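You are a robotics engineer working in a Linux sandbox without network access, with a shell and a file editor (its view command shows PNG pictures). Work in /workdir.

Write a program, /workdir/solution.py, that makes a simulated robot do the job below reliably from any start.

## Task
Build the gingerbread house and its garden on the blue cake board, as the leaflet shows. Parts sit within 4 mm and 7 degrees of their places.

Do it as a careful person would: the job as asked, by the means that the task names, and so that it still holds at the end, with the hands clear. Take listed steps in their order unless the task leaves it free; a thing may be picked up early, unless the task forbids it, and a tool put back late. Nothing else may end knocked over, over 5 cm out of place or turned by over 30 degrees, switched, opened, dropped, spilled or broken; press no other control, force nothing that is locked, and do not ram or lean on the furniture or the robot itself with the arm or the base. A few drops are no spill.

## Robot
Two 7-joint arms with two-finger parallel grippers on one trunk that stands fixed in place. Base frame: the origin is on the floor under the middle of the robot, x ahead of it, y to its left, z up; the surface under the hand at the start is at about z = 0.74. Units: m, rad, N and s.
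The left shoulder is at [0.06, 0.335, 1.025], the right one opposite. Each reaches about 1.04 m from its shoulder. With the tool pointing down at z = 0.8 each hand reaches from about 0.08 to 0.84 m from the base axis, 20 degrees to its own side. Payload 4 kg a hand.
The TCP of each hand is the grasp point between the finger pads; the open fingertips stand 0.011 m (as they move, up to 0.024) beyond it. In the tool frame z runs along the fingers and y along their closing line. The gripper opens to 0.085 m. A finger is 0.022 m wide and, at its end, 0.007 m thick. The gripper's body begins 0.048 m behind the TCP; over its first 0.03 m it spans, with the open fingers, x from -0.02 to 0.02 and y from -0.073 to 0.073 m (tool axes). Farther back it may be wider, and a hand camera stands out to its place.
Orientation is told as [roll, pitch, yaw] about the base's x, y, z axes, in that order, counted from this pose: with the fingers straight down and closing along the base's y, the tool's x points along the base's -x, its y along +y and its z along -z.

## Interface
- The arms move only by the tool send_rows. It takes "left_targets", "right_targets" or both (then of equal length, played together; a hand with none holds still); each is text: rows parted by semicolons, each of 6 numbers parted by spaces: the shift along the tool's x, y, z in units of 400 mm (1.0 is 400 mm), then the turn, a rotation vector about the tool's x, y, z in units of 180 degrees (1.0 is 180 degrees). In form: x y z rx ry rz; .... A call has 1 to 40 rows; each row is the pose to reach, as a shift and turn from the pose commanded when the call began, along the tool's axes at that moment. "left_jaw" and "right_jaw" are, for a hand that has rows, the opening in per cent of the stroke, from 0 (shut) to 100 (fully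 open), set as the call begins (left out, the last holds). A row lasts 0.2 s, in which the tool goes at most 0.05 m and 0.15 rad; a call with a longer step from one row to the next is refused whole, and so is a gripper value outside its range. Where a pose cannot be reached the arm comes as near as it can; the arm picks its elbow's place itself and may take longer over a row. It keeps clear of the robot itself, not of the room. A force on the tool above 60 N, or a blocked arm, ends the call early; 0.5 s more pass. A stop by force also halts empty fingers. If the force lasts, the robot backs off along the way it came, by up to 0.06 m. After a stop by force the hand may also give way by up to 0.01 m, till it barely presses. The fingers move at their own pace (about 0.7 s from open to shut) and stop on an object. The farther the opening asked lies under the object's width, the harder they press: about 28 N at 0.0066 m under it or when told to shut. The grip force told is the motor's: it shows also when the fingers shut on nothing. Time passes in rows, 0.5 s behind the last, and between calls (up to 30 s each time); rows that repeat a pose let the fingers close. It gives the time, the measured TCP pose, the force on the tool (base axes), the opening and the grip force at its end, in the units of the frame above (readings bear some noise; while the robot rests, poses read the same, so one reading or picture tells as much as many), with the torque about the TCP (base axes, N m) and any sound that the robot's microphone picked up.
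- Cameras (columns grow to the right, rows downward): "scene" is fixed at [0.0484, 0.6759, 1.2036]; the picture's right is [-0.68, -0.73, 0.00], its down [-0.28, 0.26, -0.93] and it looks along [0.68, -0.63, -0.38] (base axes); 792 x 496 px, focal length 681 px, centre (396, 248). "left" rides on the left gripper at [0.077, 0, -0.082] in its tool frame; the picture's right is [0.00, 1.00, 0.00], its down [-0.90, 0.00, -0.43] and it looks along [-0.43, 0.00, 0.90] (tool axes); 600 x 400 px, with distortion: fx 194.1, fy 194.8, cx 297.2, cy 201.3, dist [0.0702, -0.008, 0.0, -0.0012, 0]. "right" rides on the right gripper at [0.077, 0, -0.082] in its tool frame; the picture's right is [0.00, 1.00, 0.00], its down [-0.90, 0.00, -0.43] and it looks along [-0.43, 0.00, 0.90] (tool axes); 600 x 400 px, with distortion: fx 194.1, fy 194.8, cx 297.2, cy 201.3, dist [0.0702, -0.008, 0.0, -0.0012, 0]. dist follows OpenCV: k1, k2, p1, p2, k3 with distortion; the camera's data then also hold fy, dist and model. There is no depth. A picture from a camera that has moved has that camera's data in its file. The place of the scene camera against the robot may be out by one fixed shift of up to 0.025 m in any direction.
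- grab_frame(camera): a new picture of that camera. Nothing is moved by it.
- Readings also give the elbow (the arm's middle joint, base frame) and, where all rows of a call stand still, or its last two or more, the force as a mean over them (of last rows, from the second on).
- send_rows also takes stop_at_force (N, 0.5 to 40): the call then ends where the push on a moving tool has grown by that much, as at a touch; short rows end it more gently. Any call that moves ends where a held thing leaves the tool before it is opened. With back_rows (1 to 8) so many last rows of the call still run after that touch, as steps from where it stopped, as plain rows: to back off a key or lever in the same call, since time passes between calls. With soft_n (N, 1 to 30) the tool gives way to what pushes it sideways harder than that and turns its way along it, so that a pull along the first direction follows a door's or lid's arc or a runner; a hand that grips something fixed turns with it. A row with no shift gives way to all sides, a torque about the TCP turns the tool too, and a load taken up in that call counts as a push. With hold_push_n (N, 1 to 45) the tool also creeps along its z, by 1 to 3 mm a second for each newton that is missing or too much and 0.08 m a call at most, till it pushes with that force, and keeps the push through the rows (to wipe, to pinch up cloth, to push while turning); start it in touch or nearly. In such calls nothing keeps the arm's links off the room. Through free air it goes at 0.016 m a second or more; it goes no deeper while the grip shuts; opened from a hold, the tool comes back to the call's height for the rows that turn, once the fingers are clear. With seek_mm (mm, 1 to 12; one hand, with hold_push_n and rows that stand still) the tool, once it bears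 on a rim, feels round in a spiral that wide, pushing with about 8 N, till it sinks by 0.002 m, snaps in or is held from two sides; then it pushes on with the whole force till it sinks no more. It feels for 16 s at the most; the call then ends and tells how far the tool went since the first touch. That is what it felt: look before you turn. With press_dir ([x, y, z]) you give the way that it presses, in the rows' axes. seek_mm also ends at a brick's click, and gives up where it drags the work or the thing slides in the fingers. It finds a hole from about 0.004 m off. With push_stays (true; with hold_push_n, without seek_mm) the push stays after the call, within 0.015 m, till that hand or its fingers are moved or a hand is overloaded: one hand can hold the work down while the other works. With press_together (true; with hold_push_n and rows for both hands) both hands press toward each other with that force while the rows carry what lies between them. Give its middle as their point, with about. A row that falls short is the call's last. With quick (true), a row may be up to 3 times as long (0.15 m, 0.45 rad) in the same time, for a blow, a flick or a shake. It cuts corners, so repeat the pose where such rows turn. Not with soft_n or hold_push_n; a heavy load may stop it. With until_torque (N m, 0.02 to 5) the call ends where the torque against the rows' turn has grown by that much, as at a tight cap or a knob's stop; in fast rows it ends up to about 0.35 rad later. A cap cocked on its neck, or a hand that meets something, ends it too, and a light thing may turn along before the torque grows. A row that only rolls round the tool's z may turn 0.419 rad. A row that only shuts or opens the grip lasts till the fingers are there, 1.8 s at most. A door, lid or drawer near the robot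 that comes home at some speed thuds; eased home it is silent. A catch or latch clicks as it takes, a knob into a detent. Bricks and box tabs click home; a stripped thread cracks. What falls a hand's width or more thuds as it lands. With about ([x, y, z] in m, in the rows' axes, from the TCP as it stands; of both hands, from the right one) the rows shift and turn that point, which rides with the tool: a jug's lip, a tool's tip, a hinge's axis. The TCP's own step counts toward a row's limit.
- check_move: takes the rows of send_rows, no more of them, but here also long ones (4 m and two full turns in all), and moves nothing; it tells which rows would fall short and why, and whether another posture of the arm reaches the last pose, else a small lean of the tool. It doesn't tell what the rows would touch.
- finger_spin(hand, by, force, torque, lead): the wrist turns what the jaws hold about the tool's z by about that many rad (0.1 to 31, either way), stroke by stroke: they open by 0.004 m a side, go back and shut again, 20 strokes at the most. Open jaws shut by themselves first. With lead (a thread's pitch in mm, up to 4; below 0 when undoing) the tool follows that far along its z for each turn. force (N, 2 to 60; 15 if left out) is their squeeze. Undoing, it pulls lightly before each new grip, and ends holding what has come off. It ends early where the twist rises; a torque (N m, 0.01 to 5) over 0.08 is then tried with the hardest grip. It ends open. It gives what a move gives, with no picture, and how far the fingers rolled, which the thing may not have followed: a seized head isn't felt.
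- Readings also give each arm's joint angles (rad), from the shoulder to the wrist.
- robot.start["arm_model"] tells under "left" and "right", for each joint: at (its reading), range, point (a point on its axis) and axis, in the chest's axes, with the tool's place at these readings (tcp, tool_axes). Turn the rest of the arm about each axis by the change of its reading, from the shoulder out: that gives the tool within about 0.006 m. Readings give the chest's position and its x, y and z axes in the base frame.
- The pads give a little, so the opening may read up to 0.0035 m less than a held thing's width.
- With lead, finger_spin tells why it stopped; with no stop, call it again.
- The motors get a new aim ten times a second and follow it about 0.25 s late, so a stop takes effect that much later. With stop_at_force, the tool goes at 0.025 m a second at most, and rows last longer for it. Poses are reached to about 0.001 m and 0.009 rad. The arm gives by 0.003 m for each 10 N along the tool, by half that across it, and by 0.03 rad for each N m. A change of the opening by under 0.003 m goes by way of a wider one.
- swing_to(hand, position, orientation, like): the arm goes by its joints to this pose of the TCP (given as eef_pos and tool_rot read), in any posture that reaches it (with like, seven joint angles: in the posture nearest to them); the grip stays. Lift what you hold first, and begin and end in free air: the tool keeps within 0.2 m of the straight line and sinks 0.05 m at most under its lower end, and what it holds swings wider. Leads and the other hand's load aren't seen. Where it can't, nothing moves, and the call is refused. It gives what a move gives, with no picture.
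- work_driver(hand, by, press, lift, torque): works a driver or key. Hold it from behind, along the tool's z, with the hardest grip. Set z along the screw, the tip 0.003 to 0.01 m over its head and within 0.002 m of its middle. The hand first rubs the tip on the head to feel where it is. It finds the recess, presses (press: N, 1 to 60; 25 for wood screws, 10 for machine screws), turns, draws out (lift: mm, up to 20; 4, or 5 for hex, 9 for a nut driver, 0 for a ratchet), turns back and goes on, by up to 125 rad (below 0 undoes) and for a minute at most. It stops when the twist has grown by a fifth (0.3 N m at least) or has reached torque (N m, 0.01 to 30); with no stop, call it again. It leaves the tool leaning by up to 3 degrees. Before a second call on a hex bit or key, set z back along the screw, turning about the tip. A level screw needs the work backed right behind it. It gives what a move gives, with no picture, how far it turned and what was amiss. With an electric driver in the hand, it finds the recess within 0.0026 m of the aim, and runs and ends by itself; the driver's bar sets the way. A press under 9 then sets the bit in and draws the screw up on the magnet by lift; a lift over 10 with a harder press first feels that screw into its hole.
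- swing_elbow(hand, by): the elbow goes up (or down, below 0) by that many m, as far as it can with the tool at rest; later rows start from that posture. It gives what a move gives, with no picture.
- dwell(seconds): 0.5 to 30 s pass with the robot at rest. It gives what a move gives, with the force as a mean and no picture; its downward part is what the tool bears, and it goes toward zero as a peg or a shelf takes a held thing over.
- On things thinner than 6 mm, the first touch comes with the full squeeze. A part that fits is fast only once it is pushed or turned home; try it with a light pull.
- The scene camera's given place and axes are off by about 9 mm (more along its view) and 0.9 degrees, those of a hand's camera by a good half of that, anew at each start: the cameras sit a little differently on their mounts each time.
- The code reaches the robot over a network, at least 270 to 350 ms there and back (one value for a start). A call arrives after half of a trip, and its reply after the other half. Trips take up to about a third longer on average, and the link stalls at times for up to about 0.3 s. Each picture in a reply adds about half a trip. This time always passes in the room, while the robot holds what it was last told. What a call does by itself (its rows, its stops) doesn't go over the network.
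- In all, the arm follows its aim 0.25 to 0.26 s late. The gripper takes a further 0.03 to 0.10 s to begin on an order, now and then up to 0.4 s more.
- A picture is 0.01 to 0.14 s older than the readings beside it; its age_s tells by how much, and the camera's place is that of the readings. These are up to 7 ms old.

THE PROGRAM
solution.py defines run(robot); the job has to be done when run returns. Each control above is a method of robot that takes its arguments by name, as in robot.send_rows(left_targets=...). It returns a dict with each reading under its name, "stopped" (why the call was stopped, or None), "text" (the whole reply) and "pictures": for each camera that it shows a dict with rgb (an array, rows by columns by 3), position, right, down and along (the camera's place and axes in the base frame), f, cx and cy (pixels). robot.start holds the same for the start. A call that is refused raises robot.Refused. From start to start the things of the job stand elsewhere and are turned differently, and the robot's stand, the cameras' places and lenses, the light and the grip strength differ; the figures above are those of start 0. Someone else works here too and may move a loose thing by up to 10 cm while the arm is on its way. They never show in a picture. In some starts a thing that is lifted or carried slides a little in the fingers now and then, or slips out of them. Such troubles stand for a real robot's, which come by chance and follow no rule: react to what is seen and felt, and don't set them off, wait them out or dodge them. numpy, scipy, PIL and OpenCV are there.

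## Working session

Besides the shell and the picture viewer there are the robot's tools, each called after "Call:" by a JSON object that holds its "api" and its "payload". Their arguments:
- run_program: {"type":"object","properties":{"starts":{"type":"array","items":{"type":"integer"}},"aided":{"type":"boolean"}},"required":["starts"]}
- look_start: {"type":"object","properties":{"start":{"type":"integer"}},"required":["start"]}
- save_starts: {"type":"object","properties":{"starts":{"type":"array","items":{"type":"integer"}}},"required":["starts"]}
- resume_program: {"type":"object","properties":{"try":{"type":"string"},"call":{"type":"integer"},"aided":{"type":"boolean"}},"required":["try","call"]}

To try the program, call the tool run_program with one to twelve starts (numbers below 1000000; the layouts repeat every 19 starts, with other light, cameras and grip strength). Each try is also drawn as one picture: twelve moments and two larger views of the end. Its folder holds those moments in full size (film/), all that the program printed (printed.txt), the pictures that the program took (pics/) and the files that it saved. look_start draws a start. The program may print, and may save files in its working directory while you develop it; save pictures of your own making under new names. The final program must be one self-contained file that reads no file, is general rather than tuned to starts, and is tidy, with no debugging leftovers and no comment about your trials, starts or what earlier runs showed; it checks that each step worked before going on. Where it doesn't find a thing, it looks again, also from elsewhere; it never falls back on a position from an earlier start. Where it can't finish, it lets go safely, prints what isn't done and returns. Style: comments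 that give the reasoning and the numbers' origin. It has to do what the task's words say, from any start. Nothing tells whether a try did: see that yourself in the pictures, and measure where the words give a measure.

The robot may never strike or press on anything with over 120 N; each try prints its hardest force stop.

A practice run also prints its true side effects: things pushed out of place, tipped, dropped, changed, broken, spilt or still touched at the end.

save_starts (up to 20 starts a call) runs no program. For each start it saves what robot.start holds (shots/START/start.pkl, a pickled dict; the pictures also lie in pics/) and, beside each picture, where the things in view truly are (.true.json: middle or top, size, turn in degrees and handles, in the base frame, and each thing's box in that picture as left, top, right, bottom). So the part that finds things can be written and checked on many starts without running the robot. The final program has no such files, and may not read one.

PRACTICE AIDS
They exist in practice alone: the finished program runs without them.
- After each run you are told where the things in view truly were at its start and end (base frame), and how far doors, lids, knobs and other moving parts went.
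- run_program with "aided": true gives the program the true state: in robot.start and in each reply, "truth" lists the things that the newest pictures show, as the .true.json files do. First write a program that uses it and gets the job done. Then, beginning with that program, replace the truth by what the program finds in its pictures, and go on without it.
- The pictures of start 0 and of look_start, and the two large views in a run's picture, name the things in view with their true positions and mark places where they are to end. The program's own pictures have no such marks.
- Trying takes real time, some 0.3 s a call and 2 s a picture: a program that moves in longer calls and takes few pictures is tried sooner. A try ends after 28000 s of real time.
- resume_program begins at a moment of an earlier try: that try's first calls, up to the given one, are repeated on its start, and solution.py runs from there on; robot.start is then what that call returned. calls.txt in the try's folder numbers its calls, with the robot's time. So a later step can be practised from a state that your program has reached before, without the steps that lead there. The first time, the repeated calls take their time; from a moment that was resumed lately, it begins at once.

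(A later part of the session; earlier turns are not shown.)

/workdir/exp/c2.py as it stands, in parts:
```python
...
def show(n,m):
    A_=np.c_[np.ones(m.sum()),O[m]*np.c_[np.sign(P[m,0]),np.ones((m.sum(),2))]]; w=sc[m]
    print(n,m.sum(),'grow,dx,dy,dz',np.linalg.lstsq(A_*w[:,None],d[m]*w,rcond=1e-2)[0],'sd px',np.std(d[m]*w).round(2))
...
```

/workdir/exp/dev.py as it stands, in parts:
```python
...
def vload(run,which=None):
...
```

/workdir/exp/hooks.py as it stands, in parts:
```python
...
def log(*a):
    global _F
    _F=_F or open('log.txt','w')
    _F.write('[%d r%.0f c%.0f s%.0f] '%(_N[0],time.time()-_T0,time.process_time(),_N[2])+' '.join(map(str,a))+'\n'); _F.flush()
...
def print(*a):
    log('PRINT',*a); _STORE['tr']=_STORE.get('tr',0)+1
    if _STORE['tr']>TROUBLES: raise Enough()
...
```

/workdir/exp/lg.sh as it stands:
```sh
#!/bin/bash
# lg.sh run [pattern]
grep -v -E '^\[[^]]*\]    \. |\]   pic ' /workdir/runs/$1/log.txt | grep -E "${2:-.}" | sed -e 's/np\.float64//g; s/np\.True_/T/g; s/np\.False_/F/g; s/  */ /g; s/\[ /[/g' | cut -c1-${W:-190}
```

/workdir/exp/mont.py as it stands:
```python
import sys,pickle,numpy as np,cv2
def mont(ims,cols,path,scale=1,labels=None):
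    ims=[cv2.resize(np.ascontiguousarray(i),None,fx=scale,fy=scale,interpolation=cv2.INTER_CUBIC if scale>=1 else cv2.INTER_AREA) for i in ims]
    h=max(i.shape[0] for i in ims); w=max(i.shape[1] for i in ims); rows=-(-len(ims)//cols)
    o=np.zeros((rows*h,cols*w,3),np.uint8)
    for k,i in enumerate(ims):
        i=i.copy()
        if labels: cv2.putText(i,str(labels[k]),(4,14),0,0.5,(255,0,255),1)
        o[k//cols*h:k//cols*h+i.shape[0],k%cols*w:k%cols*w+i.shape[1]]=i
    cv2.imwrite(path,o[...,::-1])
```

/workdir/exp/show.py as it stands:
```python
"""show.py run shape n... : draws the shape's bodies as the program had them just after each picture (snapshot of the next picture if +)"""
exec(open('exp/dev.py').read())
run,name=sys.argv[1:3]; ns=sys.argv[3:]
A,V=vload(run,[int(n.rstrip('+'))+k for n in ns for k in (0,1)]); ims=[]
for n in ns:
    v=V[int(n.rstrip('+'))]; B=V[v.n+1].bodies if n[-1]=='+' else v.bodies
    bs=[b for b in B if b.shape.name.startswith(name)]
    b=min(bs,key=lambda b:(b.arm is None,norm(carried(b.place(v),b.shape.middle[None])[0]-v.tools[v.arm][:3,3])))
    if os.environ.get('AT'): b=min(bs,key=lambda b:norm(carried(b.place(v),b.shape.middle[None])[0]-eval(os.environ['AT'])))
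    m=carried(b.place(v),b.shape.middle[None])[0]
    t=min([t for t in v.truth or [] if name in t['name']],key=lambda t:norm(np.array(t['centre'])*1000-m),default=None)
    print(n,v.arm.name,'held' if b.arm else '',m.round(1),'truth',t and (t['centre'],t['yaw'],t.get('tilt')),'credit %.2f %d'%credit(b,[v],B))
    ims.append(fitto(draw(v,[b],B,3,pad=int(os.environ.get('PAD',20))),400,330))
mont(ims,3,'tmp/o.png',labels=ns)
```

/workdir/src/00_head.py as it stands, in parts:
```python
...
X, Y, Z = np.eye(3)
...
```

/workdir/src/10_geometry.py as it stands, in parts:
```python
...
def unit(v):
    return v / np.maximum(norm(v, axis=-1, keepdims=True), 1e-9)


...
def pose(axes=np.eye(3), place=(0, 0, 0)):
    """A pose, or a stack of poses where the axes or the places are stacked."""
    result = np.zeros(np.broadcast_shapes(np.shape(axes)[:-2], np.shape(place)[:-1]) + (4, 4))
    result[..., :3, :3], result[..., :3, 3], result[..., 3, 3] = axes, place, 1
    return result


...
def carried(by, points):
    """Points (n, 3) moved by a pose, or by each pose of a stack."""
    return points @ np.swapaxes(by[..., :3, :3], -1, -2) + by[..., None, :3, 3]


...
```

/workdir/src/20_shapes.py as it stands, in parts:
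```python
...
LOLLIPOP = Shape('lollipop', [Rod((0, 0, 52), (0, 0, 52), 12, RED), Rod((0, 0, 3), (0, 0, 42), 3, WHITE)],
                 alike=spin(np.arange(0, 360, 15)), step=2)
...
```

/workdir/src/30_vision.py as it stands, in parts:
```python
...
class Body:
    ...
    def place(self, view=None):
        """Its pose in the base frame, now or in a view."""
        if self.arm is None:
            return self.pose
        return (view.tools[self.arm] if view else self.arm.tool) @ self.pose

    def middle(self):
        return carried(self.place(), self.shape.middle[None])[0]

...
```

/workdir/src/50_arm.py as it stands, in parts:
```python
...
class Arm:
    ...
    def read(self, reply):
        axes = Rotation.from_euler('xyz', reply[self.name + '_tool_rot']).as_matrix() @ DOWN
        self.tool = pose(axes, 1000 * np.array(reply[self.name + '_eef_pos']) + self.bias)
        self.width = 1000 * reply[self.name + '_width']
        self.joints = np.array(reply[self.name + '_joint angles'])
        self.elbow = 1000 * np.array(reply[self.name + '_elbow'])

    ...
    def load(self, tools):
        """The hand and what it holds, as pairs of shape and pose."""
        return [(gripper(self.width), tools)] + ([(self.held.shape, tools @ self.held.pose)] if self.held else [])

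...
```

```bash
cd /workdir
for s in 1 3 5; do echo == $s; W=150 exp/lg.sh 011_start$s 'lolli' | grep -v -E 'search|audit|choose' | cut -d' ' -f1,5- | head -70 | tail -n +2; done | sed 's/measure lollipop/m/' | head -130
```

```text
== 1
[924 m True [147] moved [0.1 -0.4 0. -0.7 -0.3 0.2] blur 1.23 fit 118 0.89 credit 0.84 648 (0.1s)
[933 PUT left lollipop [80. -35. 0.]
[948 m True [148, 149] moved [0.3 -0.2 1.3 -1. 0.4 0.5] blur 0.67 fit 192 0.73 credit 0.98 311 (0.8s)
[955 m True [148, 149, 150] moved [0.3 -1.1 0.6 -1.1 -0.1 -0.1] blur 0.51 fit 286 0.71 credit 0.85 1563 (0.8s)
[966 m True [151, 152] moved [0.7 -1.3 0.5 -1. -0.8 1.2] blur 2.09 fit 125 0.70 credit 0.85 1377 (1.3s)
[967 PRINT Trouble: the lollipop did not go home.
[968 PUT left lollipop [80. -35. 0.]
[974 m True [153, 154] moved [-2.1 1.6 -1.3 1.3 2.7 0.8] blur 0.71 fit 165 0.73 credit 1.66 109 (0.7s)
[981 m True [153, 154, 155] moved [1.8 0.2 -0.3 0.5 -2.7 -1.6] blur 0.56 fit 268 0.72 credit 1.22 380 (0.6s)
[992 m True [156, 157] moved [1.6 -0.5 -0.4 -0.9 -2.2 0.6] blur 1.18 fit 130 0.78 credit 0.93 822 (0.5s)
[992 RELEASE lollipop 0.41 [1.3 -0.9 -0.5 -1.4 -2.3 0.5]
[996 m True [158, 159] moved [-0.8 1.1 0.2 -3.9 2.6 0.2] blur 0.99 fit 178 0.85 credit 0.99 562 (0.3s)
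[1007 m True [158, 159, 160] moved [-0.3 -0. 0.2 -0.6 0.6 0.1] blur 0.87 fit 267 0.74 credit 0.88 1134 (0.6s)
[1012 m True [158, 159, 160, 161] moved [-1.1 -0.6 -0. -0.8 1.3 -0.2] blur 0.70 fit 355 0.72 credit 0.89 1651 (0.7s)
[1012 PRINT Trouble: the lollipop does not sit.
[1030 m True [162, 163, 164] moved [1.1 -0.5 0.3 -0.1 -0.6 -0. ] blur 1.50 fit 275 0.82 credit 0.86 825 (0.6s)
[1031 m True [165] moved [-0.1 0.1 -0. 0.2 0.3 0. ] blur 3.93 fit 98 0.95 credit 1.19 123 (0.4s)
[1036 m True [165, 166] moved [-0.5 -0.4 -0.3 0.1 -0.2 -0.1] blur 1.02 fit 192 0.96 credit 1.03 839 (0.6s)
[1036 TAKE left lollipop w23.9 at [0. -2. 63.] z [-0.01 0.19 -0.98] y [0.7 -0.7 -0.1] lean 5 wider ((0.0),) [643. 192. 784.]
[1045 m True [168] moved [0.4 0.1 -0.1 -0. 0. -0. ] blur 1.58 fit 78 0.95 credit 0.95 669 (0.2s)
[1054 PUT left lollipop [80. -35. 0.]
[1068 m True [169, 170] moved [2.5 1.3 -1.1 1.4 -2.4 -0.3] blur 1.21 fit 120 0.29 credit 1.32 255 (1.7s)
[1072 m True [169, 170, 171] moved [0.9 0.4 1. 0.3 -0.4 -0.2] blur 0.88 fit 206 0.53 credit 1.36 261 (1.9s)
[1083 m True [172, 173] moved [0.4 0.6 1.4 0.6 -0.2 -0.1] blur 2.33 fit 100 0.40 credit 1.07 754 (1.6s)
[1083 RELEASE lollipop 0.36 [1.1 0.7 0.5 0.4 -0.1 -0.2]
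[1087 m True [174, 175] moved [-0.8 1.8 -0.5 -2.7 -0.9 0. ] blur 1.65 fit 171 0.77 credit 0.97 759 (0.5s)
[1092 m True [174, 175, 176] moved [-0.2 -0.3 -0.6 -0.9 -0.1 -0.1] blur 1.08 fit 260 0.80 credit 0.98 1379 (0.8s)
[1095 m True [174, 175, 176, 177] moved [1.7 -2.3 -0.3 -2.6 -1.9 0.2] blur 0.70 fit 353 0.85 credit 1.01 1388 (1.3s)
[1095 PRINT Trouble: the lollipop does not sit.
[1128 m True [180, 178, 179] moved [-1.2 -0.7 0.8 -0.8 1.3 -0. ] blur 1.32 fit 266 0.74 credit 0.80 830 (0.8s)
[1129 m True [181] moved [0.4 0. 0.2 -0.2 -0.4 0. ] blur 4.00 fit 94 0.66 credit 0.70 309 (0.5s)
[1132 m True [181, 182] moved [-0. -1.2 0.6 -0.2 -0. -0.2] blur 1.06 fit 185 0.78 credit 0.90 1436 (0.6s)
[1132 TAKE left lollipop w23.9 at [3. 0. 69.] z [-0.19 -0. -0.98] y [0.7 -0.7 -0.1] lean 11 wider ((0.0),) [643. 192. 785.]
[1140 m True [184] moved [0.3 0.1 -0.3 0.1 0.2 -0.1] blur 1.50 fit 84 0.86 credit 1.05 345 (0.2s)
[1149 PUT left lollipop [80. -35. 0.]
[1157 m True [185, 186] moved [-0.3 0.6 -2. 0.3 1.4 0.5] blur 0.67 fit 176 0.60 credit 8.75 8 (0.8s)
[1163 m True [185, 186, 187] moved [-0.1 0.1 -0.1 -0.1 0.2 -0.4] blur 0.57 fit 216 0.73 credit 2.36 51 (0.8s)
[1174 m True [188, 189] moved [-0.1 0.2 1.5 0.1 0. -0.3] blur 2.05 fit 67 0.52 credit 1.19 293 (1.4s)
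[1174 RELEASE lollipop 0.29 [0.5 0.6 0.8 0.2 0.4 -0.1]
[1178 m True [190, 191] moved [-0.4 1.2 0.4 1.4 -0.1 0. ] blur 1.33 fit 157 0.86 credit 1.02 743 (0.4s)
[1178 put SITS lollipop 0.53 [0.1 1.7 1.2 1.6 0.2 -0.1] (14.0s)
[1178 TAKE right lollipop w23.9 at [7. 19. 59.] z [-0.32 -0.88 -0.35] y [-0.9 0.4 -0.2] lean 13 wider ((0.0),) [560. -314. 757.]
[1190 m True [193] moved [-0.9 -0.2 0. -0.2 0.3 0.2] blur 1.32 fit 115 0.86 credit 0.85 589 (0.2s)
[1199 PUT right lollipop [-80. -35. 0.]
[1219 m True [194, 195] moved [-0.6 11.1 1.8 11.6 1.1 3. ] blur 0.80 fit 170 0.61 credit 1.04 307 (1.8s)
[1224 m True [194, 195, 196] moved [0.6 -0.6 0.1 -0.5 -0.7 1.2] blur 0.75 fit 257 0.58 credit 0.91 719 (2.0s)
[1235 m True [197, 198] moved [-2.6 0.2 0.3 0. 2.1 0.3] blur 2.06 fit 139 0.50 credit 0.95 555 (1.9s)
[1235 RELEASE lollipop 0.72 [-2.8 0.1 -0.7 0.1 2.3 0.1]
[1239 m False [199, 200] moved [0. 0. 0. -0. 0. -0.] blur 2.48 fit 199 0.11 credit -0.48 389 (1.1s)
[1248 m False [199, 200, 201] moved [0. 0. 0. -0. 0. -0.] blur 3.17 fit 243 0.03 credit -0.78 1530 (1.9s)
[1248 PRINT Trouble: the lollipop is no longer where it was.
[1272 m False [202, 203, 204] moved [0. -0. 0. -0. 0. 0.] blur 3.72 fit 145 0.08 credit -0.63 791 (1.6s)
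[1272 SEATS [('wall', 0.18), ('wall', 0.16), ('door g', 0.38), ('window', 0.43), ('forked', 0.22), ('pointe', 0.44), ('pointe', 0.36
== 3
[791 m True [135] moved [0.4 -0.1 -0.1 0.5 -0.3 0.7] blur 1.28 fit 119 0.56 credit 0.85 556 (0.5s)
[798 PUT right lollipop [-80. -35. 0.]
[818 m True [136, 137] moved [-2. 0.8 1.2 0.4 1.5 -0.5] blur 0.65 fit 179 0.79 credit 1.13 564 (0.5s)
[829 m True [138, 139] moved [-0.1 1.2 -0.2 1.3 0.4 -0.4] blur 2.02 fit 117 0.82 credit 1.03 480 (0.8s)
[829 RELEASE lollipop 0.23 [-0.1 0.8 0.3 1.3 0.6 -0.7]
[833 m True [140, 141] moved [0.2 -1. 0.3 -1.3 -0.9 -0. ] blur 1.54 fit 173 0.96 credit 1.13 670 (0.2s)
[846 m True [140, 141, 142] moved [0.3 0.1 -0.3 -0.2 -0.2 0.2] blur 0.80 fit 254 0.82 credit 0.96 2183 (0.5s)
[849 m True [140, 141, 142, 143] moved [-0.5 -0.1 -0.4 -0.1 0.6 0.3] blur 0.61 fit 339 0.76 credit 0.90 3527 (0.6s)
[849 put SITS lollipop 0.04 [-0.1 -0. -0. -0.2 0.1 -0.2] (6.1s)
[849 TAKE left lollipop w24.0 at [-11. -17. 58.] z [0.54 0.8 -0.26] y [-0.5 0.6 0.7] lean 24 wider ((0.0),) [371. -320. 752.]
[868 m True [145] moved [1.3 -2.1 -0.3 0.3 0.3 -0.3] blur 1.16 fit 122 0.71 credit 1.14 626 (0.1s)
[875 PUT left lollipop [80. -35. 0.]
[888 m True [146, 147] moved [3.3 2. 0.7 2.1 -2.4 -1.7] blur 0.69 fit 187 0.57 credit 0.91 1086 (0.9s)
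[893 m True [146, 147, 148] moved [0.3 -0.1 0.2 -0.4 -0.1 1.2] blur 0.51 fit 263 0.50 credit 0.88 1096 (1.1s)
[904 m True [149, 150] moved [0.4 0.5 0.3 0.2 0. 0. ] blur 0.71 fit 171 0.69 credit 1.04 766 (0.4s)
[904 RELEASE lollipop 0.10 [0.2 0.1 0.1 0.7 0.1 -0.2]
[908 m True [151, 152] moved [0.3 0.6 0.2 5.5 1.6 0.1] blur 0.71 fit 201 0.83 credit 1.12 606 (0.3s)
[919 m True [151, 152, 153] moved [-0.2 -0.1 0.3 0.3 0.3 0.1] blur 0.59 fit 298 0.68 credit 0.91 1560 (0.5s)
[919 PRINT Trouble: the lollipop does not sit.
[934 m True [154, 155, 156] moved [-1.3 -0.3 -0.4 -0.2 0.9 0. ] blur 1.06 fit 276 0.91 credit 0.90 632 (0.4s)
[934 m True [156, 154, 155] moved [-1.3 0.5 -0.1 1. 1.3 -0.1] blur 0.86 fit 276 0.93 credit 1.02 710 (0.3s)
[934 TAKE left lollipop w23.9 at [-1. 0. 63.] z [0.07 0. -1. ] y [0.6 0.8 0. ] lean 6 wider ((0.0),) [443. 65. 785.]
[940 m True [158] moved [-0.4 -0.3 -0.1 -0.5 0.3 -0. ] blur 1.51 fit 82 0.63 credit 0.87 666 (0.2s)
[949 PUT left lollipop [80. -35. 0.]
[957 m True [159, 160] moved [0.5 0.7 -0.4 0.4 0.8 -0.2] blur 1.13 fit 140 0.84 credit 0.91 954 (0.6s)
[960 m True [159, 160, 161] moved [0.3 -0.1 -0.5 0.2 -0. -0. ] blur 0.76 fit 181 0.72 credit 0.94 974 (0.6s)
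[971 m True [162, 163] moved [-0.1 -0.3 -0. -0.5 -0.1 0.1] blur 1.52 fit 81 0.74 credit 0.87 884 (0.5s)
[971 RELEASE lollipop 0.30 [-0.2 -0.7 0.9 -0.2 0.2 0.2]
[975 m True [164, 165] moved [-0.9 -1.3 -1.3 -1.1 0.1 -0. ] blur 1.09 fit 178 0.81 credit 0.84 994 (0.3s)
[975 put SITS lollipop 0.58 [-1.1 -2. -0.3 -1.3 0.3 0.2] (8.2s)
[1268 m True [211, 210, 209] moved [0.6 -0.7 0.4 -1.7 -0.1 -0.1] blur 1.09 fit 267 0.83 credit 0.95 599 (0.6s)
[1268 m True [210, 211, 209] moved [1. -0.9 0.7 -1.3 -0.8 -0.1] blur 0.88 fit 238 0.96 credit 1.22 381 (0.7s)
[1272 SEATS [('wall', 0.21), ('wall', 0.33), ('door g', 0.29), ('window', 0.91), ('forked', 0.26), ('forked', 0.47), ('pointe', 0.37
== 5
[770 m True [129] moved [-0.4 -0.2 0.7 -0. -0.1 0.4] blur 1.24 fit 124 0.90 credit 1.10 622 (0.2s)
[779 PUT left lollipop [-80. -35. 0.]
[795 m True [130, 131] moved [0.1 4. 0.4 2.7 1. -0.6] blur 0.66 fit 191 0.76 credit 1.09 89 (0.6s)
[798 m True [130, 131, 132] moved [0. -0.1 0.2 -0.3 -0.2 0.3] blur 0.55 fit 288 0.77 credit 0.96 332 (0.5s)
[809 m True [133, 134] moved [-0.6 0.9 -1.2 0.3 0. 0.5] blur 0.82 fit 141 0.79 credit 0.98 166 (0.6s)
[809 RELEASE lollipop 0.51 [-0.7 1.7 -0.9 0.3 0.1 0.5]
[813 m True [135, 136] moved [0.1 -1. 0.1 -0.7 -0.8 0.1] blur 0.86 fit 183 0.87 credit 0.98 351 (0.2s)
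[813 put SITS lollipop 0.38 [-0.5 0.8 -0.8 -0.3 -0.7 0.6] (5.7s)
[813 TAKE right lollipop w23.9 at [2. -18. 63.] z [-0.12 0.86 -0.5 ] y [1. 0.1 0. ] lean 22 wider ((0.0),) [566. -448. 749.]
[824 m True [138] moved [0.2 -0.3 -0.3 0.3 0.1 -0.1] blur 1.37 fit 109 0.97 credit 0.82 658 (0.1s)
[833 PUT right lollipop [80. -35. 0.]
[846 m True [139, 140] moved [-2.3 2.7 -0.7 3.1 1.6 1.2] blur 0.78 fit 166 0.86 credit 0.99 1032 (0.5s)
[851 m True [139, 140, 141] moved [0.7 -0.6 0.5 -0.6 -1.2 0.4] blur 0.53 fit 279 0.77 credit 0.90 2281 (0.5s)
[862 m True [142, 143] moved [-0.1 0.2 -1. -0.3 0. 1.1] blur 2.70 fit 128 0.59 credit 0.94 1695 (0.9s)
[862 RELEASE lollipop 0.50 [-0.8 1.7 -0.7 0. 0.2 1.2]
[866 m True [144, 145] moved [-0.2 -2.5 0.2 4.4 2.9 0.1] blur 1.55 fit 160 0.80 credit 0.92 1417 (0.6s)
[879 m True [144, 145, 146] moved [0.9 2.1 0.1 2.9 -1. 0.5] blur 0.59 fit 264 0.90 credit 0.94 1447 (0.5s)
[879 PRINT Trouble: the lollipop does not sit.
[902 m True [147, 149, 148] moved [-0.3 0.4 0.3 -0. 1. 0.1] blur 0.98 fit 276 0.89 credit 1.01 800 (0.4s)
[902 m True [147, 148] moved [-0.2 -1.9 0.2 -0.4 -0.1 -0. ] blur 2.52 fit 90 0.90 credit 0.92 276 (0.2s)
[902 TAKE right lollipop w23.9 at [-0. -0. 69.] z [0. 0. -1.] y [1. 0.1 0. ] lean 8 wider ((0.0),) [601. -14. 785.]
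[911 m True [151] moved [0. -0. 0. 0. 0. -0.] blur 1.59 fit 78 0.79 credit 0.92 656 (0.1s)
[918 PUT right lollipop [80. -35. 0.]
[926 m True [152, 153] moved [0.7 -0.8 -0.9 -0.8 -0.7 -1.4] blur 0.69 fit 185 0.69 credit 1.01 1053 (0.7s)
[930 m True [152, 153, 154] moved [-0.7 -0.9 -0.3 -0.6 0.2 -2.4] blur 0.58 fit 267 0.75 credit 1.01 1039 (0.7s)
[930 PUT right lollipop [80. -35. 0.]
[942 m True [155, 156] moved [0.9 0.8 -0.8 1.5 0.2 -0.2] blur 0.84 fit 161 0.66 credit 0.97 1000 (0.6s)
[949 m True [155, 156, 157] moved [-0.4 -0.1 0.4 -0.5 -0.2 -1.3] blur 0.60 fit 251 0.70 credit 1.02 1002 (0.6s)
[960 m True [158, 159] moved [-0. 0.5 -0. 0.2 0.7 -1.9] blur 1.16 fit 134 0.80 credit 1.02 1148 (0.6s)
[960 RELEASE lollipop 0.27 [-0.7 0.6 -0.6 0.4 0.7 -1.9]
[964 m True [160, 161] moved [0.3 0.8 0.2 1.1 5.8 -0.1] blur 1.20 fit 179 0.92 credit 1.06 930 (0.2s)
[971 m True [160, 161, 162] moved [-0.3 -0.9 0.5 -1.3 0.7 -0.4] blur 0.67 fit 273 0.84 credit 0.99 1587 (0.5s)
[971 PRINT Trouble: the lollipop does not sit.
[992 m True [163, 165, 164] moved [-0.3 -0. -0.1 0.2 -0.1 0. ] blur 0.78 fit 278 0.96 credit 1.15 336 (0.3s)
[992 TAKE right lollipop w23.8 at [-5. 0. 62.] z [0.47 0. -0.88] y [0.8 0.5 0.4] lean 21 wider ((0.0),) [603. -14. 786.]
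[1002 m True [167] moved [-0.1 0.2 -0.2 -0. -0. -0. ] blur 1.33 fit 91 0.79 credit 0.87 650 (0.2s)
[1010 PUT right lollipop [80. -35. 0.]
[1018 m True [168, 169] moved [-1.7 1.6 1.5 -0.7 -0.2 -0.8] blur 1.13 fit 166 0.68 credit 0.97 1064 (0.9s)
[1021 m True [168, 169, 170] moved [-0. 0.2 0.1 0.3 -0.1 0. ] blur 1.02 fit 185 0.58 credit 0.97 1078 (2.0s)
[1028 m True [168, 169, 170, 171] moved [0.2 -0.2 -0.9 0.3 0.2 -0.1] blur 0.90 fit 263 0.67 credit 0.96 1104 (0.9s)
[1039 m True [172, 173] moved [0.3 0.1 0.3 -0.1 0.3 -0.1] blur 2.27 fit 50 0.48 credit 0.10 716 (1.8s)
```

```bash
cd /workdir && export OMP_NUM_THREADS=1 OPENBLAS_NUM_THREADS=1 && cat > exp/tr.py <<'E'
"""tr.py run name n...: truth of the nearest thing relative to the board's place"""
import pickle,sys,numpy as np
run,name=sys.argv[1:3]
for n in sys.argv[3:]:
    p=pickle.load(open(f'/workdir/runs/{run}/v{int(n):03d}.pkl','rb'))
    print(n,[(np.round(np.array(t['centre'])*1000).astype(int).tolist(),t['yaw'],t.get('tilt')) for t in p['truth'] if name in t['name']])
E
python exp/tr.py 011_start1 lolli 149 151 156 158 161 172 174 177 188 190 194 197 199; echo; python exp/tr.py 011_start3 lolli 149 151 153 162 164 210; echo; python exp/tr.py 011_start5 lolli 142 144 146 158 160 162 172 174 200; python -c "
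import pickle;print([t for t in pickle.load(open('runs/011_start5/v146.pkl','rb'))['truth'] if 'lolli' in t['name']])"
PAD=40 python exp/show.py 011_start1 lolli 194+ 195+ 196+ 197+ 198+ 199 161+ 177+ 190+ | cut -c1-130
```

```text
149 [([560, -315, 756], 45.0, 80), ([647, 190, 826], -15.0, 1)]
151 [([560, -315, 756], 45.0, 80), ([645, 189, 784], -14.0, 1)]
156 [([560, -315, 756], 45.0, 80), ([644, 189, 784], -13.0, 2)]
158 [([560, -315, 756], 45.0, 80), ([643, 192, 784], -13.0, 7)]
161 [([560, -315, 756], 45.0, 80), ([643, 192, 784], -13.0, 7)]
172 [([560, -315, 756], 45.0, 80), ([645, 190, 785], -30.0, 1)]
174 [([560, -315, 756], 45.0, 80), ([643, 192, 784], -30.0, 7)]
177 [([560, -315, 756], 45.0, 80), ([643, 192, 784], -30.0, 7)]
188 [([560, -315, 756], 45.0, 80), ([644, 190, 784], -28.0, 1)]
190 [([560, -315, 756], 45.0, 80), ([644, 190, 784], -28.0, 0)]
194 [([614, 33, 823], -158.0, 2), ([644, 190, 784], -28.0, 0)]
197 [([613, 37, 783], -163.0, 15), ([644, 190, 784], -28.0, 0)]
199 [([577, 26, 760], 113.0, 80), ([644, 190, 784], -28.0, 0)]

149 [([445, 62, 784], -34.0, 1), ([604, 48, 784], 66.0, 0)]
151 [([443, 64, 784], -34.0, 7), ([604, 48, 784], 66.0, 0)]
153 [([443, 64, 784], -34.0, 7), ([604, 48, 784], 66.0, 0)]
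162 [([444, 62, 786], -19.0, 1), ([604, 48, 784], 66.0, 0)]
164 [([444, 62, 784], -19.0, 0), ([604, 48, 784], 66.0, 0)]
210 [([444, 62, 784], -19.0, 0), ([604, 48, 784], 66.0, 0)]

142 [([601, -10, 784], -179.0, 1), ([606, 149, 784], 171.0, 0)]
144 [([601, -15, 784], -178.0, 8), ([606, 149, 784], 171.0, 0)]
146 [([601, -15, 784], -178.0, 8), ([606, 149, 784], 171.0, 0)]
158 [([600, -11, 784], 160.0, 0), ([606, 149, 784], 171.0, 0)]
160 [([603, -14, 784], 160.0, 7), ([606, 149, 784], 171.0, 0)]
162 [([603, -14, 784], 160.0, 7), ([606, 149, 784], 171.0, 0)]
172 [([601, -11, 784], 162.0, 1), ([606, 149, 784], 171.0, 0)]
174 [([601, -12, 784], 162.0, 0), ([606, 149, 784], 171.0, 0)]
200 [([601, -12, 784], 162.0, 0), ([606, 149, 784], 171.0, 0)]
[{'name': 'lollipop', 'centre': [0.601, -0.015, 0.784], 'size': [0.024, 0.024, 0.064], 'yaw': -178.0, 'tilt': 8, 'foot_top_z': [0.751, 0.817]}, {'name': 'lollipop', 'centre': [0.606, 0.149, 0.784], 'size': [0.024, 0.024, 0.064], 'yaw': 171.0, 'tilt': 0, 'foot_top_z': [0.752, 0.816]}]
194+ right held [614.2  33.2 823.7] truth ([0.614, 0.033, 0.823], -158.0, 2) credit 1.21 185
195+ left held [616.6  29.1 824.5] truth ([0.614, 0.032, 0.823], -158.0, 2) credit 1.03 117
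196+ left held [616.1  29.3 824.9] truth ([0.614, 0.032, 0.823], -158.0, 2) credit 0.66 379
197+ left held [614.6  32.8 784. ] truth ([0.613, 0.037, 0.783], -163.0, 15) credit 0.90 353
198+ right  [616.4  33.2 784.6] truth ([0.613, 0.037, 0.783], -163.0, 15) credit 1.01 223
199 left  [644.1 190.5 786.3] truth ([0.644, 0.19, 0.784], -28.0, 0) credit 0.81 406
161+ left  [642.8 193.2 784.3] truth ([0.643, 0.192, 0.784], -13.0, 7) credit 0.86 470
177+ left  [642.9 192.9 784. ] truth ([0.643, 0.192, 0.784], -30.0, 7) credit 3.86 14
190+ right  [644.9 190.7 785.4] truth ([0.644, 0.19, 0.784], -28.0, 0) credit 0.96 308
```

View /workdir/tmp/o.png

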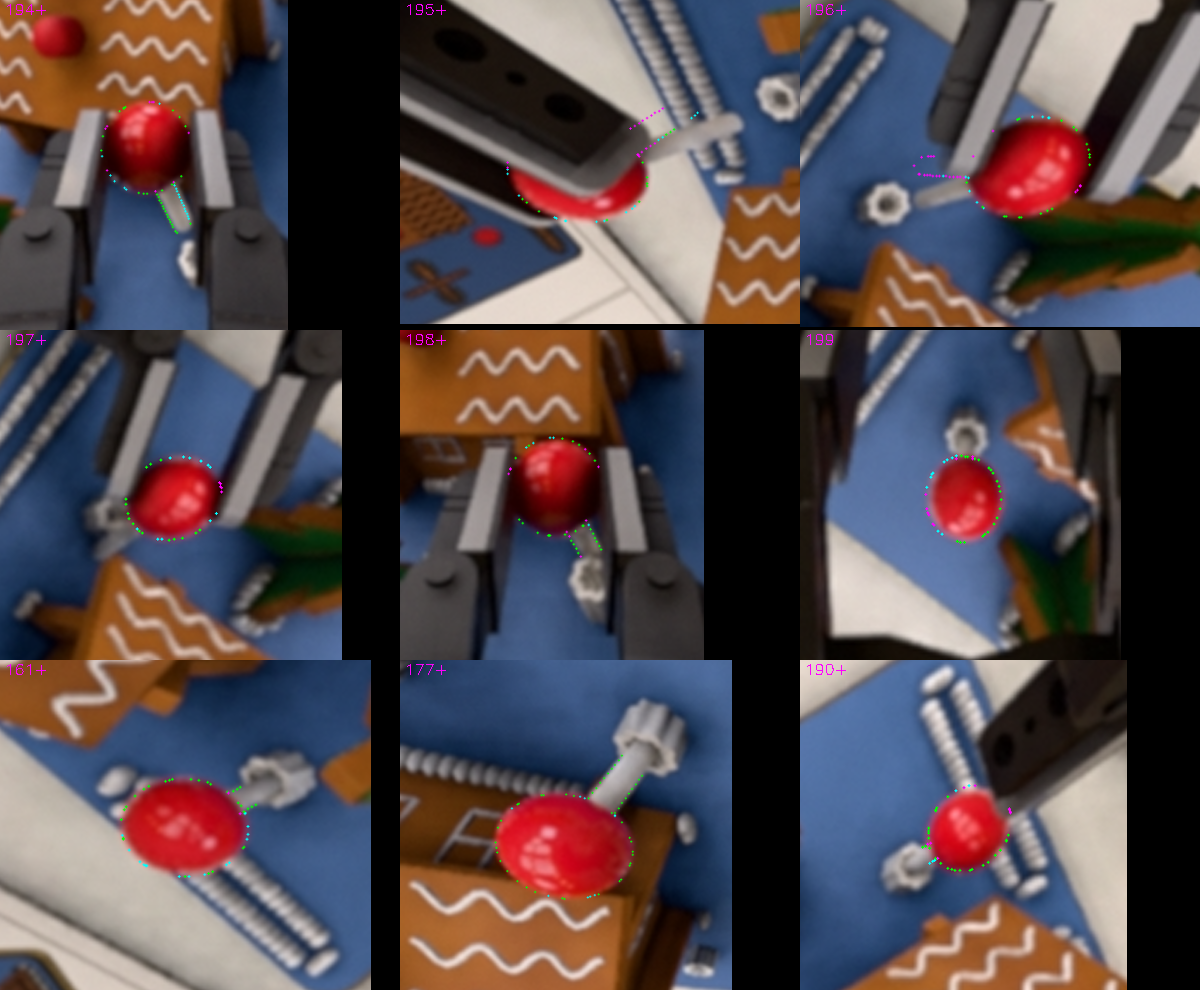

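```bash
cd /workdir && export OMP_NUM_THREADS=1 OPENBLAS_NUM_THREADS=1 && cat > exp/l2.py <<'E'
exec(open('exp/dev.py').read())
for run,cases in (('011_start1',((157,162),(173,178),(189,192))),('011_start3',((139,144),(150,154),(163,166))),('011_start5',((134,137),(143,147),(159,163),(173,176))),('011_start0',((143,146),))):
    for a,b in cases:
        A,V=vload(run,(a,a+1,b)); v=V[a]; B=V[a+1].bodies; T=v.tools[v.arm]
        l=min([x for x in V[b].bodies if x.shape is LOLLIPOP and not x.arm],key=lambda x:norm(x.middle()-T[:3,3]))
        h=[x for x in v.bodies if x.shape is LOLLIPOP and x.arm][0].place(v)
        ring=min(carried(B[0].pose,np.array([[80,-35,0.],[-80,-35,0]])),key=lambda p:norm(p-T[:3,3]))
        y=unit(T[:3,1]*(1,1,0)); x=np.cross(y,Z)
        f=lambda p:np.array([p@x,p@y,p[2]])
        print(run,a,'lean after (across, along closing)',np.degrees(f(l.pose[:3,2]))[:2],'ball before',f(carried(h,52*Z[None])[0]-ring),'tilt before',np.degrees(f(h[:3,2]))[:2],'closing z %.2f'%T[2,1])
E
python exp/l2.py; grep -E '^\[8(5[6-9]|6[0-4]) ' runs/011_start5/log.txt | grep send_rows | sed -e 's/  */ /g; s/q \[[^]]*\]//' | cut -c1-150
```

```text
011_start1 157 lean after (across, along closing) [6.26 3.24] ball before [-0.35  0.54 51.89] tilt before [0.15 0.68] closing z 0.14
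011_start1 173 lean after (across, along closing) [-1.81 -6.38] ball before [-0.63  0.17 51.11] tilt before [-0.01 -0.3 ] closing z -0.14
011_start1 189 lean after (across, along closing) [1.09 1.02] ball before [-0.7   0.26 51.32] tilt before [-0.08  0.07] closing z -0.12
011_start3 139 lean after (across, along closing) [-0.06  0.19] ball before [ 0.57  0.09 52.52] tilt before [0.3  0.23] closing z 0.80
011_start3 150 lean after (across, along closing) [-2.43 -6.21] ball before [-0.47 -0.59 51.78] tilt before [-0.08 -0.4 ] closing z 0.66
011_start3 163 lean after (across, along closing) [-0.6   1.33] ball before [ 0.52 -0.29 52.98] tilt before [0.38 0.08] closing z 0.04
011_start5 134 lean after (across, along closing) [0.42 0.73] ball before [ 0.88  0.09 52.35] tilt before [ 0.1  -0.01] closing z -0.20
011_start5 143 lean after (across, along closing) [7.49 1.36] ball before [-1.25 -0.35 52.34] tilt before [0.29 0.14] closing z -0.00
011_start5 159 lean after (across, along closing) [2.44 6.83] ball before [-0.19 -0.62 51.46] tilt before [ 0.07 -0.03] closing z -0.01
011_start5 173 lean after (across, along closing) [0.27 0.75] ball before [-1.01 -0.6  52.08] tilt before [-0.53  0.09] closing z 0.42
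011_start0 143 lean after (across, along closing) [-0.4  -0.25] ball before [-1.22  0.84 52.19] tilt before [-0.34  0.03] closing z 0.11
[856 r2350 c278 s1372] . send_rows right 1 [597.7 -27.2 831.3]  F [0.0, 0.1, 0.5] w 0.0236 
[857 r2351 c278 s1373] . send_rows right 1 [597.4 -28.3 831.9]  F [0.1, -0.1, -0.7] w 0.0236 
[858 r2353 c278 s1374] . send_rows right 1 [597.7 -28.1 831.9]  F [0.2, -0.5, 0.5] w 0.0236 
[859 r2355 c278 s1376] . send_rows right 6 {'stop_at_force': 7.0} [597.4 -28.8 817.6]  F [0.3, -0.2, -0.4] w 0.0236 
[860 r2358 c278 s1378] . send_rows right 4 {'stop_at_force': 4.0} [598.4 -27.5 815.3]  F [-1.0, -0.3, 2.4] w 0.0236 
[863 r2369 c279 s1382] . send_rows right 1 {'right_jaw': 42.35} [598.4 -27.2 814.4]  F [-0.4, -0.9, -0.6] w 0.0365 
[864 r2373 c279 s1384] . send_rows right 8 [592.2 -65.4 838.9]  F [-0.1, 1.0, 0.0] w 0.0365 
```

```bash
cd /workdir && tail -42 runs/011_start4/log.txt | grep -v -E '^ +(File|~|self|arm|r=)' | sed -e 's/  */ /g; s/ F \[.*//' | cut -c1-260 | head -32; python - <<'E'
import pickle
p=pickle.load(open('/workdir/shots/0/start.pkl','rb'))
print([j['range'] for j in p['arm_model']['right']['joints']] if 'joints' in p['arm_model']['right'] else p['arm_model']['right'])
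E
```

```text
[752 r1976 c243 s1183] . send_rows left 10 {'stop_at_force': 7.0} [637.2 385.3 846. ] q [ 0.25 0.81 0.39 1.38 -0.04 0.93 -1.3 ]
[753 r1978 c243 s1184] . send_rows left 1 {'left_jaw': 0.0} [637.3 385.2 846.4] q [ 0.25 0.81 0.39 1.38 -0.04 0.93 -1.3 ]
[753 r1978 c243 s1184] take got 7.0 (1.8s)
[754 r1982 c243 s1186] . send_rows left 6 [637.3 385.1 881.2] q [ 0.25 0.77 0.4 1.34 -0.03 1.01 -1.29]
[754 r1982 c243 s1186] PUT left pointed tree half [108. 30. 0.]
[756 r1986 c243 s1189] . send_rows right 8 [ 461. -224.5 898.3] q [ 0.15 0.4 0.24 2. 2.46 -0.83 -2.62]
[758 r1991 c243 s1192] . send_rows right 8 [ 451.3 -476.5 978.7] q [ 0.15 0.36 0.7 1.71 2.89 -1.15 -2.52]
[760 r1996 c243 s1195] . send_rows left 9 [ 629.4 284.7 1030.3] q [ 0.38 0.61 0.36 1.11 0.02 1.38 -1.22]
[762 r2001 c243 s1198] . send_rows left 8 [ 610.5 21.8 1030.5] q [ 0.69 0.74 0.19 0.85 0.07 1.45 -1.07]
[764 r2006 c243 s1201] . send_rows left 8 [ 595.7 -110.4 940.8] q [ 0.83 0.92 0.14 0.78 0.11 1.3 -0.99]
[765 r2008 c243 s1201] pic 123 left
[767 r2014 c244 s1205] . send_rows right 10 [ 500. -399.9 945. ] q [ 0.42 0.68 1.25 1.73 2.25 -1.41 -3.06]
[768 r2016 c244 s1206] . swing_elbow right 1 {'by': 0.06} [ 500.2 -399.5 945.5] q [ 0.42 0.68 1.25 1.73 2.25 -1.41 -3.06]
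[769 r2017 c244 s1206] CHECK right hand would fall short: row 3, 4, 5, 6, 7, 8, 9, 10 (row 3: joint 6, 7 at its end (1 is at the shoulder); short by 0.004 m and 0.035 rad; another posture of the arm reaches the last pose)
[769 r2017 c244 s1206] ROOM [[30.0, 30.0, 30.0, 30.0, 30.0, 30.0, 30.0, 30.0, 30.0, 30.0], [30.0, 30.0, 30.0, 30.0, 30.0, 30.0, 30.0, 30.0, 30.0, 30.0], [215.0, 211.0, 206.0, 202.0, 198.0, 194.0, 190.0, 186.0, 183.0, 180.0]] elbow off [np.float64(12.0), np.flo
[769 r2017 c244 s1206] PRINT Trouble: the right arm cannot follow its route.
[770 r2018 c244 s1207] . send_rows left 1 {'left_jaw': 0.0} [ 595.8 -110.3 941. ] q [ 0.83 0.92 0.14 0.78 0.1 1.3 -0.99]
[771 r2021 c244 s1209] . send_rows right 3 [ 500.6 -399.4 978.8] q [ 0.47 0.7 1.39 1.67 2.24 -1.55 -3.06]
[772 r2044 c244 s1224] Traceback (most recent call last):
 j.build(); j.finish()
 like=[-.3, .35, 0, 1.5, 0, 1.3, float(self.posture(home)[3])])
 ^^^^^^^^^^^^^^^^^^^^^^^^^^^^^^^^^^^^^^^^^^^^^^^^^^^^^^^^^^^^^^
 reply = getattr(self.robot, control)(**arguments)
 log(' .',n,h,str(k.get(h+'_targets','')).count(';')+1,{a:round(float(b),2) for a,b in k.items() if 'targets' not in a and a!='hand'} or '',np.array(r[h+'_eef_pos'])*1000,'q',np.array(r[h+'_joint angles']),'F',r[h+'_ft_force'],'w',r[h+'_width'],(r['stopped'] o
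TypeError: float() argument must be a string or a real number, not 'list'

[772 r2044 c244 s1224] SEATS [('wall', 0.19), ('wall', 0.32), ('door g', 0.28), ('window', 0.45), ('forked', 0.2), ('forked', 0.3), ('roof p', 0.59), ('roof p', 0.12), ('chimne', 0.32)]
[772 r2044 c244 s1224] END; open ['pointed tree half', 'pointed tree half', 'lollipop', 'lollipop', 'fence', 'gate', 'fence'] memory MB 358
{'at': [-0.57247, 0.68696, -1.10968, 1.40569, 0.61244, 1.41791, 2.60874], 'range': [[-3.05433, 3.05433], [-2.19911, 2.19911], [-3.05433, 3.05433], [0.03491, 2.53073], [-3.05433, 3.05433], [-2.04204, 2.04204], [-3.05433, 3.05433]], 'point': [[0.06, -0.33, -0.1284], [0.0571, -0.3345, 0.0], [0.1658, -0.4122, 0.1627], [0.2758, -0.4797, 0.3289], [0.4511, -0.3702, 0.301], [0.5412, -0.3168, 0.285], [0.5413, -0.3166, 0.1176]], 'axis': [[0.0, 0.0, 1.0], [0.5416, 0.8406, 0.0], [-0.5331, 0.3435, -0.7731], [-0.341, 0.749, 0.568], [-0.8514, -0.5023, 0.1512], [-0.5082, 0.8612, -0.0004], [-0.0011, -0.0002, 1.0]], 'slides': [False, False, False, False, False, False, False], 'tcp': [0.5414, -0.3166, -0.0245], 'tool_axes': [[-1.0, -0.0002, -0.0011], [-0.0002, 1.0, 0.0002], [0.0011, 0.0002, -1.0]]}
```

```bash
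cd /workdir && export OMP_NUM_THREADS=1 OPENBLAS_NUM_THREADS=1 && grep -E '\. (send_rows|swing_elbow) right' runs/011_start4/log.txt | sed -e 's/  */ /g; s/ F \[.*//' | awk '{print}' | tail -14 | cut -c1-150; cat > exp/q1.py <<'E'
import re,sys,glob,numpy as np
np.set_printoptions(suppress=True,precision=2,linewidth=200)
for f in sorted(glob.glob('/workdir/runs/%s*/log.txt'%sys.argv[1])):
    Q=np.array([np.array(m.split(),float) for m in re.findall(r' q \[([^\]]*)\]',open(f).read())])
    print(f[14:-8],len(Q),'min',Q.min(0),'max',Q.max(0),'q6<.25:',(Q[:,5]<.25).sum(),'|q3|>1:',(abs(Q[:,2])>1).sum())
E
python exp/q1.py 011; cat exp/emu.py exp/kin.py
```

```text
[706 r1877 c234 s1108] . swing_elbow right 1 {'by': 0.07} [456.6 -14.1 881.4] q [ 1.21 0.49 0.42 2.08 0.84 0.24 -0.35]
[708 r1880 c234 s1111] . send_rows right 10 [462.7 -42.6 891.1] q [ 1.04 0.44 0.36 2. 0.25 0.37 -0.81]
[710 r1885 c234 s1114] . send_rows right 10 [470.6 -72. 899.2] q [ 1.06 0.45 0.55 1.92 -0.17 0.56 -1.48]
[712 r1888 c234 s1118] . send_rows right 10 [ 478.1 -102.5 908.5] q [ 1.12 0.53 0.84 1.81 -0.45 0.83 -2.29]
[713 r1890 c234 s1120] . swing_elbow right 1 {'by': 0.02} [ 477.7 -101.2 909.3] q [ 0.89 0.46 0.47 1.8 -0.19 0.77 -2.53]
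[715 r1894 c234 s1123] . send_rows right 10 [479.3 -66.5 900.2] q [ 0.63 0.44 0.19 1.85 -0.35 0.63 -1.93]
[717 r1899 c234 s1126] . send_rows right 10 [476.2 -7.8 885. ] q [ 0.05 0.58 -0.51 1.94 -0.47 0.33 -0.77]
[719 r1902 c234 s1129] . send_rows right 10 [474.1 34.7 818.4] q [-0.18 0.99 -0.87 2. -0.14 -0.05 -0.16]
[720 r1909 c234 s1134] . swing_elbow right 1 {'by': 0.07} [474.5 34.4 818.7] q [ 0.23 0.77 -0.23 2.02 1.4 -0.49 -1.89]
[756 r1986 c243 s1189] . send_rows right 8 [ 461. -224.5 898.3] q [ 0.15 0.4 0.24 2. 2.46 -0.83 -2.62]
[758 r1991 c243 s1192] . send_rows right 8 [ 451.3 -476.5 978.7] q [ 0.15 0.36 0.7 1.71 2.89 -1.15 -2.52]
[767 r2014 c244 s1205] . send_rows right 10 [ 500. -399.9 945. ] q [ 0.42 0.68 1.25 1.73 2.25 -1.41 -3.06]
[768 r2016 c244 s1206] . swing_elbow right 1 {'by': 0.06} [ 500.2 -399.5 945.5] q [ 0.42 0.68 1.25 1.73 2.25 -1.41 -3.06]
[771 r2021 c244 s1209] . send_rows right 3 [ 500.6 -399.4 978.8] q [ 0.47 0.7 1.39 1.67 2.24 -1.55 -3.06]
011_start0 688 min [-0.98  0.23 -1.42  0.3  -1.44 -0.44 -3.03] max [1.47 1.39 1.07 2.17 1.47 1.81 3.  ] q6<.25: 9 |q3|>1: 5
011_start1 714 min [-0.83  0.21 -0.82  0.41 -1.59 -0.29 -2.48] max [1.66 1.42 1.1  2.13 1.59 1.91 3.07] q6<.25: 6 |q3|>1: 3
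011_start3 705 min [-0.61  0.21 -1.12  0.29 -1.94  0.15 -2.59] max [1.56 1.34 0.74 2.21 1.39 1.81 2.72] q6<.25: 2 |q3|>1: 1
011_start4 425 min [-0.52  0.22 -0.87  0.38 -1.45 -1.55 -3.06] max [1.68 1.26 1.39 2.26 2.89 1.87 2.9 ] q6<.25: 11 |q3|>1: 4
011_start5 712 min [-0.47  0.21 -0.7   0.48 -1.94 -0.27 -2.15] max [1.59 1.3  0.92 2.21 2.24 1.92 2.93] q6<.25: 5 |q3|>1: 0
import sys; sys.path.insert(0,'/workdir/exp')
import pickle,re,numpy as np
from kin import fk
from scipy.spatial.transform import Rotation as Rot
np.set_printoptions(suppress=True,linewidth=200,precision=2)
run='006_start4'
S=pickle.load(open(f'runs/{run}/log.pkl','rb'))['start']
Q={h:np.array(S[h+'_joint angles']) for h in('left','right')}
for line in list(open(f'runs/{run}/log.txt'))[:75]:
    m=re.match(r'(go|swing) (left|right)',line)
    if not m: continue
    h=m[2]; q1=np.array(eval(re.search(r'(q |\] )(\[[^\]]*,[^\]]*\])',line)[2])); q=Q[h].copy(); Q[h]=q1
    if m[1]=='swing': continue
    M=S['arm_model'][h]; p0,R0,_,_=fk(M,q); p1,R1,_,_=fk(M,q1); w=Rot.from_matrix(R0.T@R1).as_rotvec(); lo,hi=np.array(M['range']).T
    if np.abs(q-q1).max()<.3 or np.linalg.norm(w)>3.1: continue
    for t in np.linspace(0,1,30):
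        for _ in range(2):
            p,R,A,P=fk(M,q); e=np.r_[p0+(p1-p0)*t-p,Rot.from_matrix(R0@Rot.from_rotvec(w*t).as_matrix()@R.T).as_rotvec()]
            J=np.r_[np.cross(A,p-P).T,A.T]; q=np.clip(q+J.T@np.linalg.solve(J@J.T+1e-4*np.eye(6),e),lo,hi)
    print(h,q1,q-q1)
import numpy as np
from scipy.spatial.transform import Rotation as Rot
def fk(m,q):
    R=np.eye(3); t=np.zeros(3); A=[];Pn=[]
    for a,p,q0,qi in zip(np.array(m['axis']),np.array(m['point']),m['at'],q):
        A.append(R@a); Pn.append(R@p+t)
        Q=Rot.from_rotvec(a/np.linalg.norm(a)*(qi-q0)).as_matrix(); t=t+R@(p-Q@p); R=R@Q
    return R@np.array(m['tcp'])+t+[0,0,1.0248],R@np.array(m['tool_axes']).T,np.array(A),np.array(Pn)+[0,0,1.0248]
```

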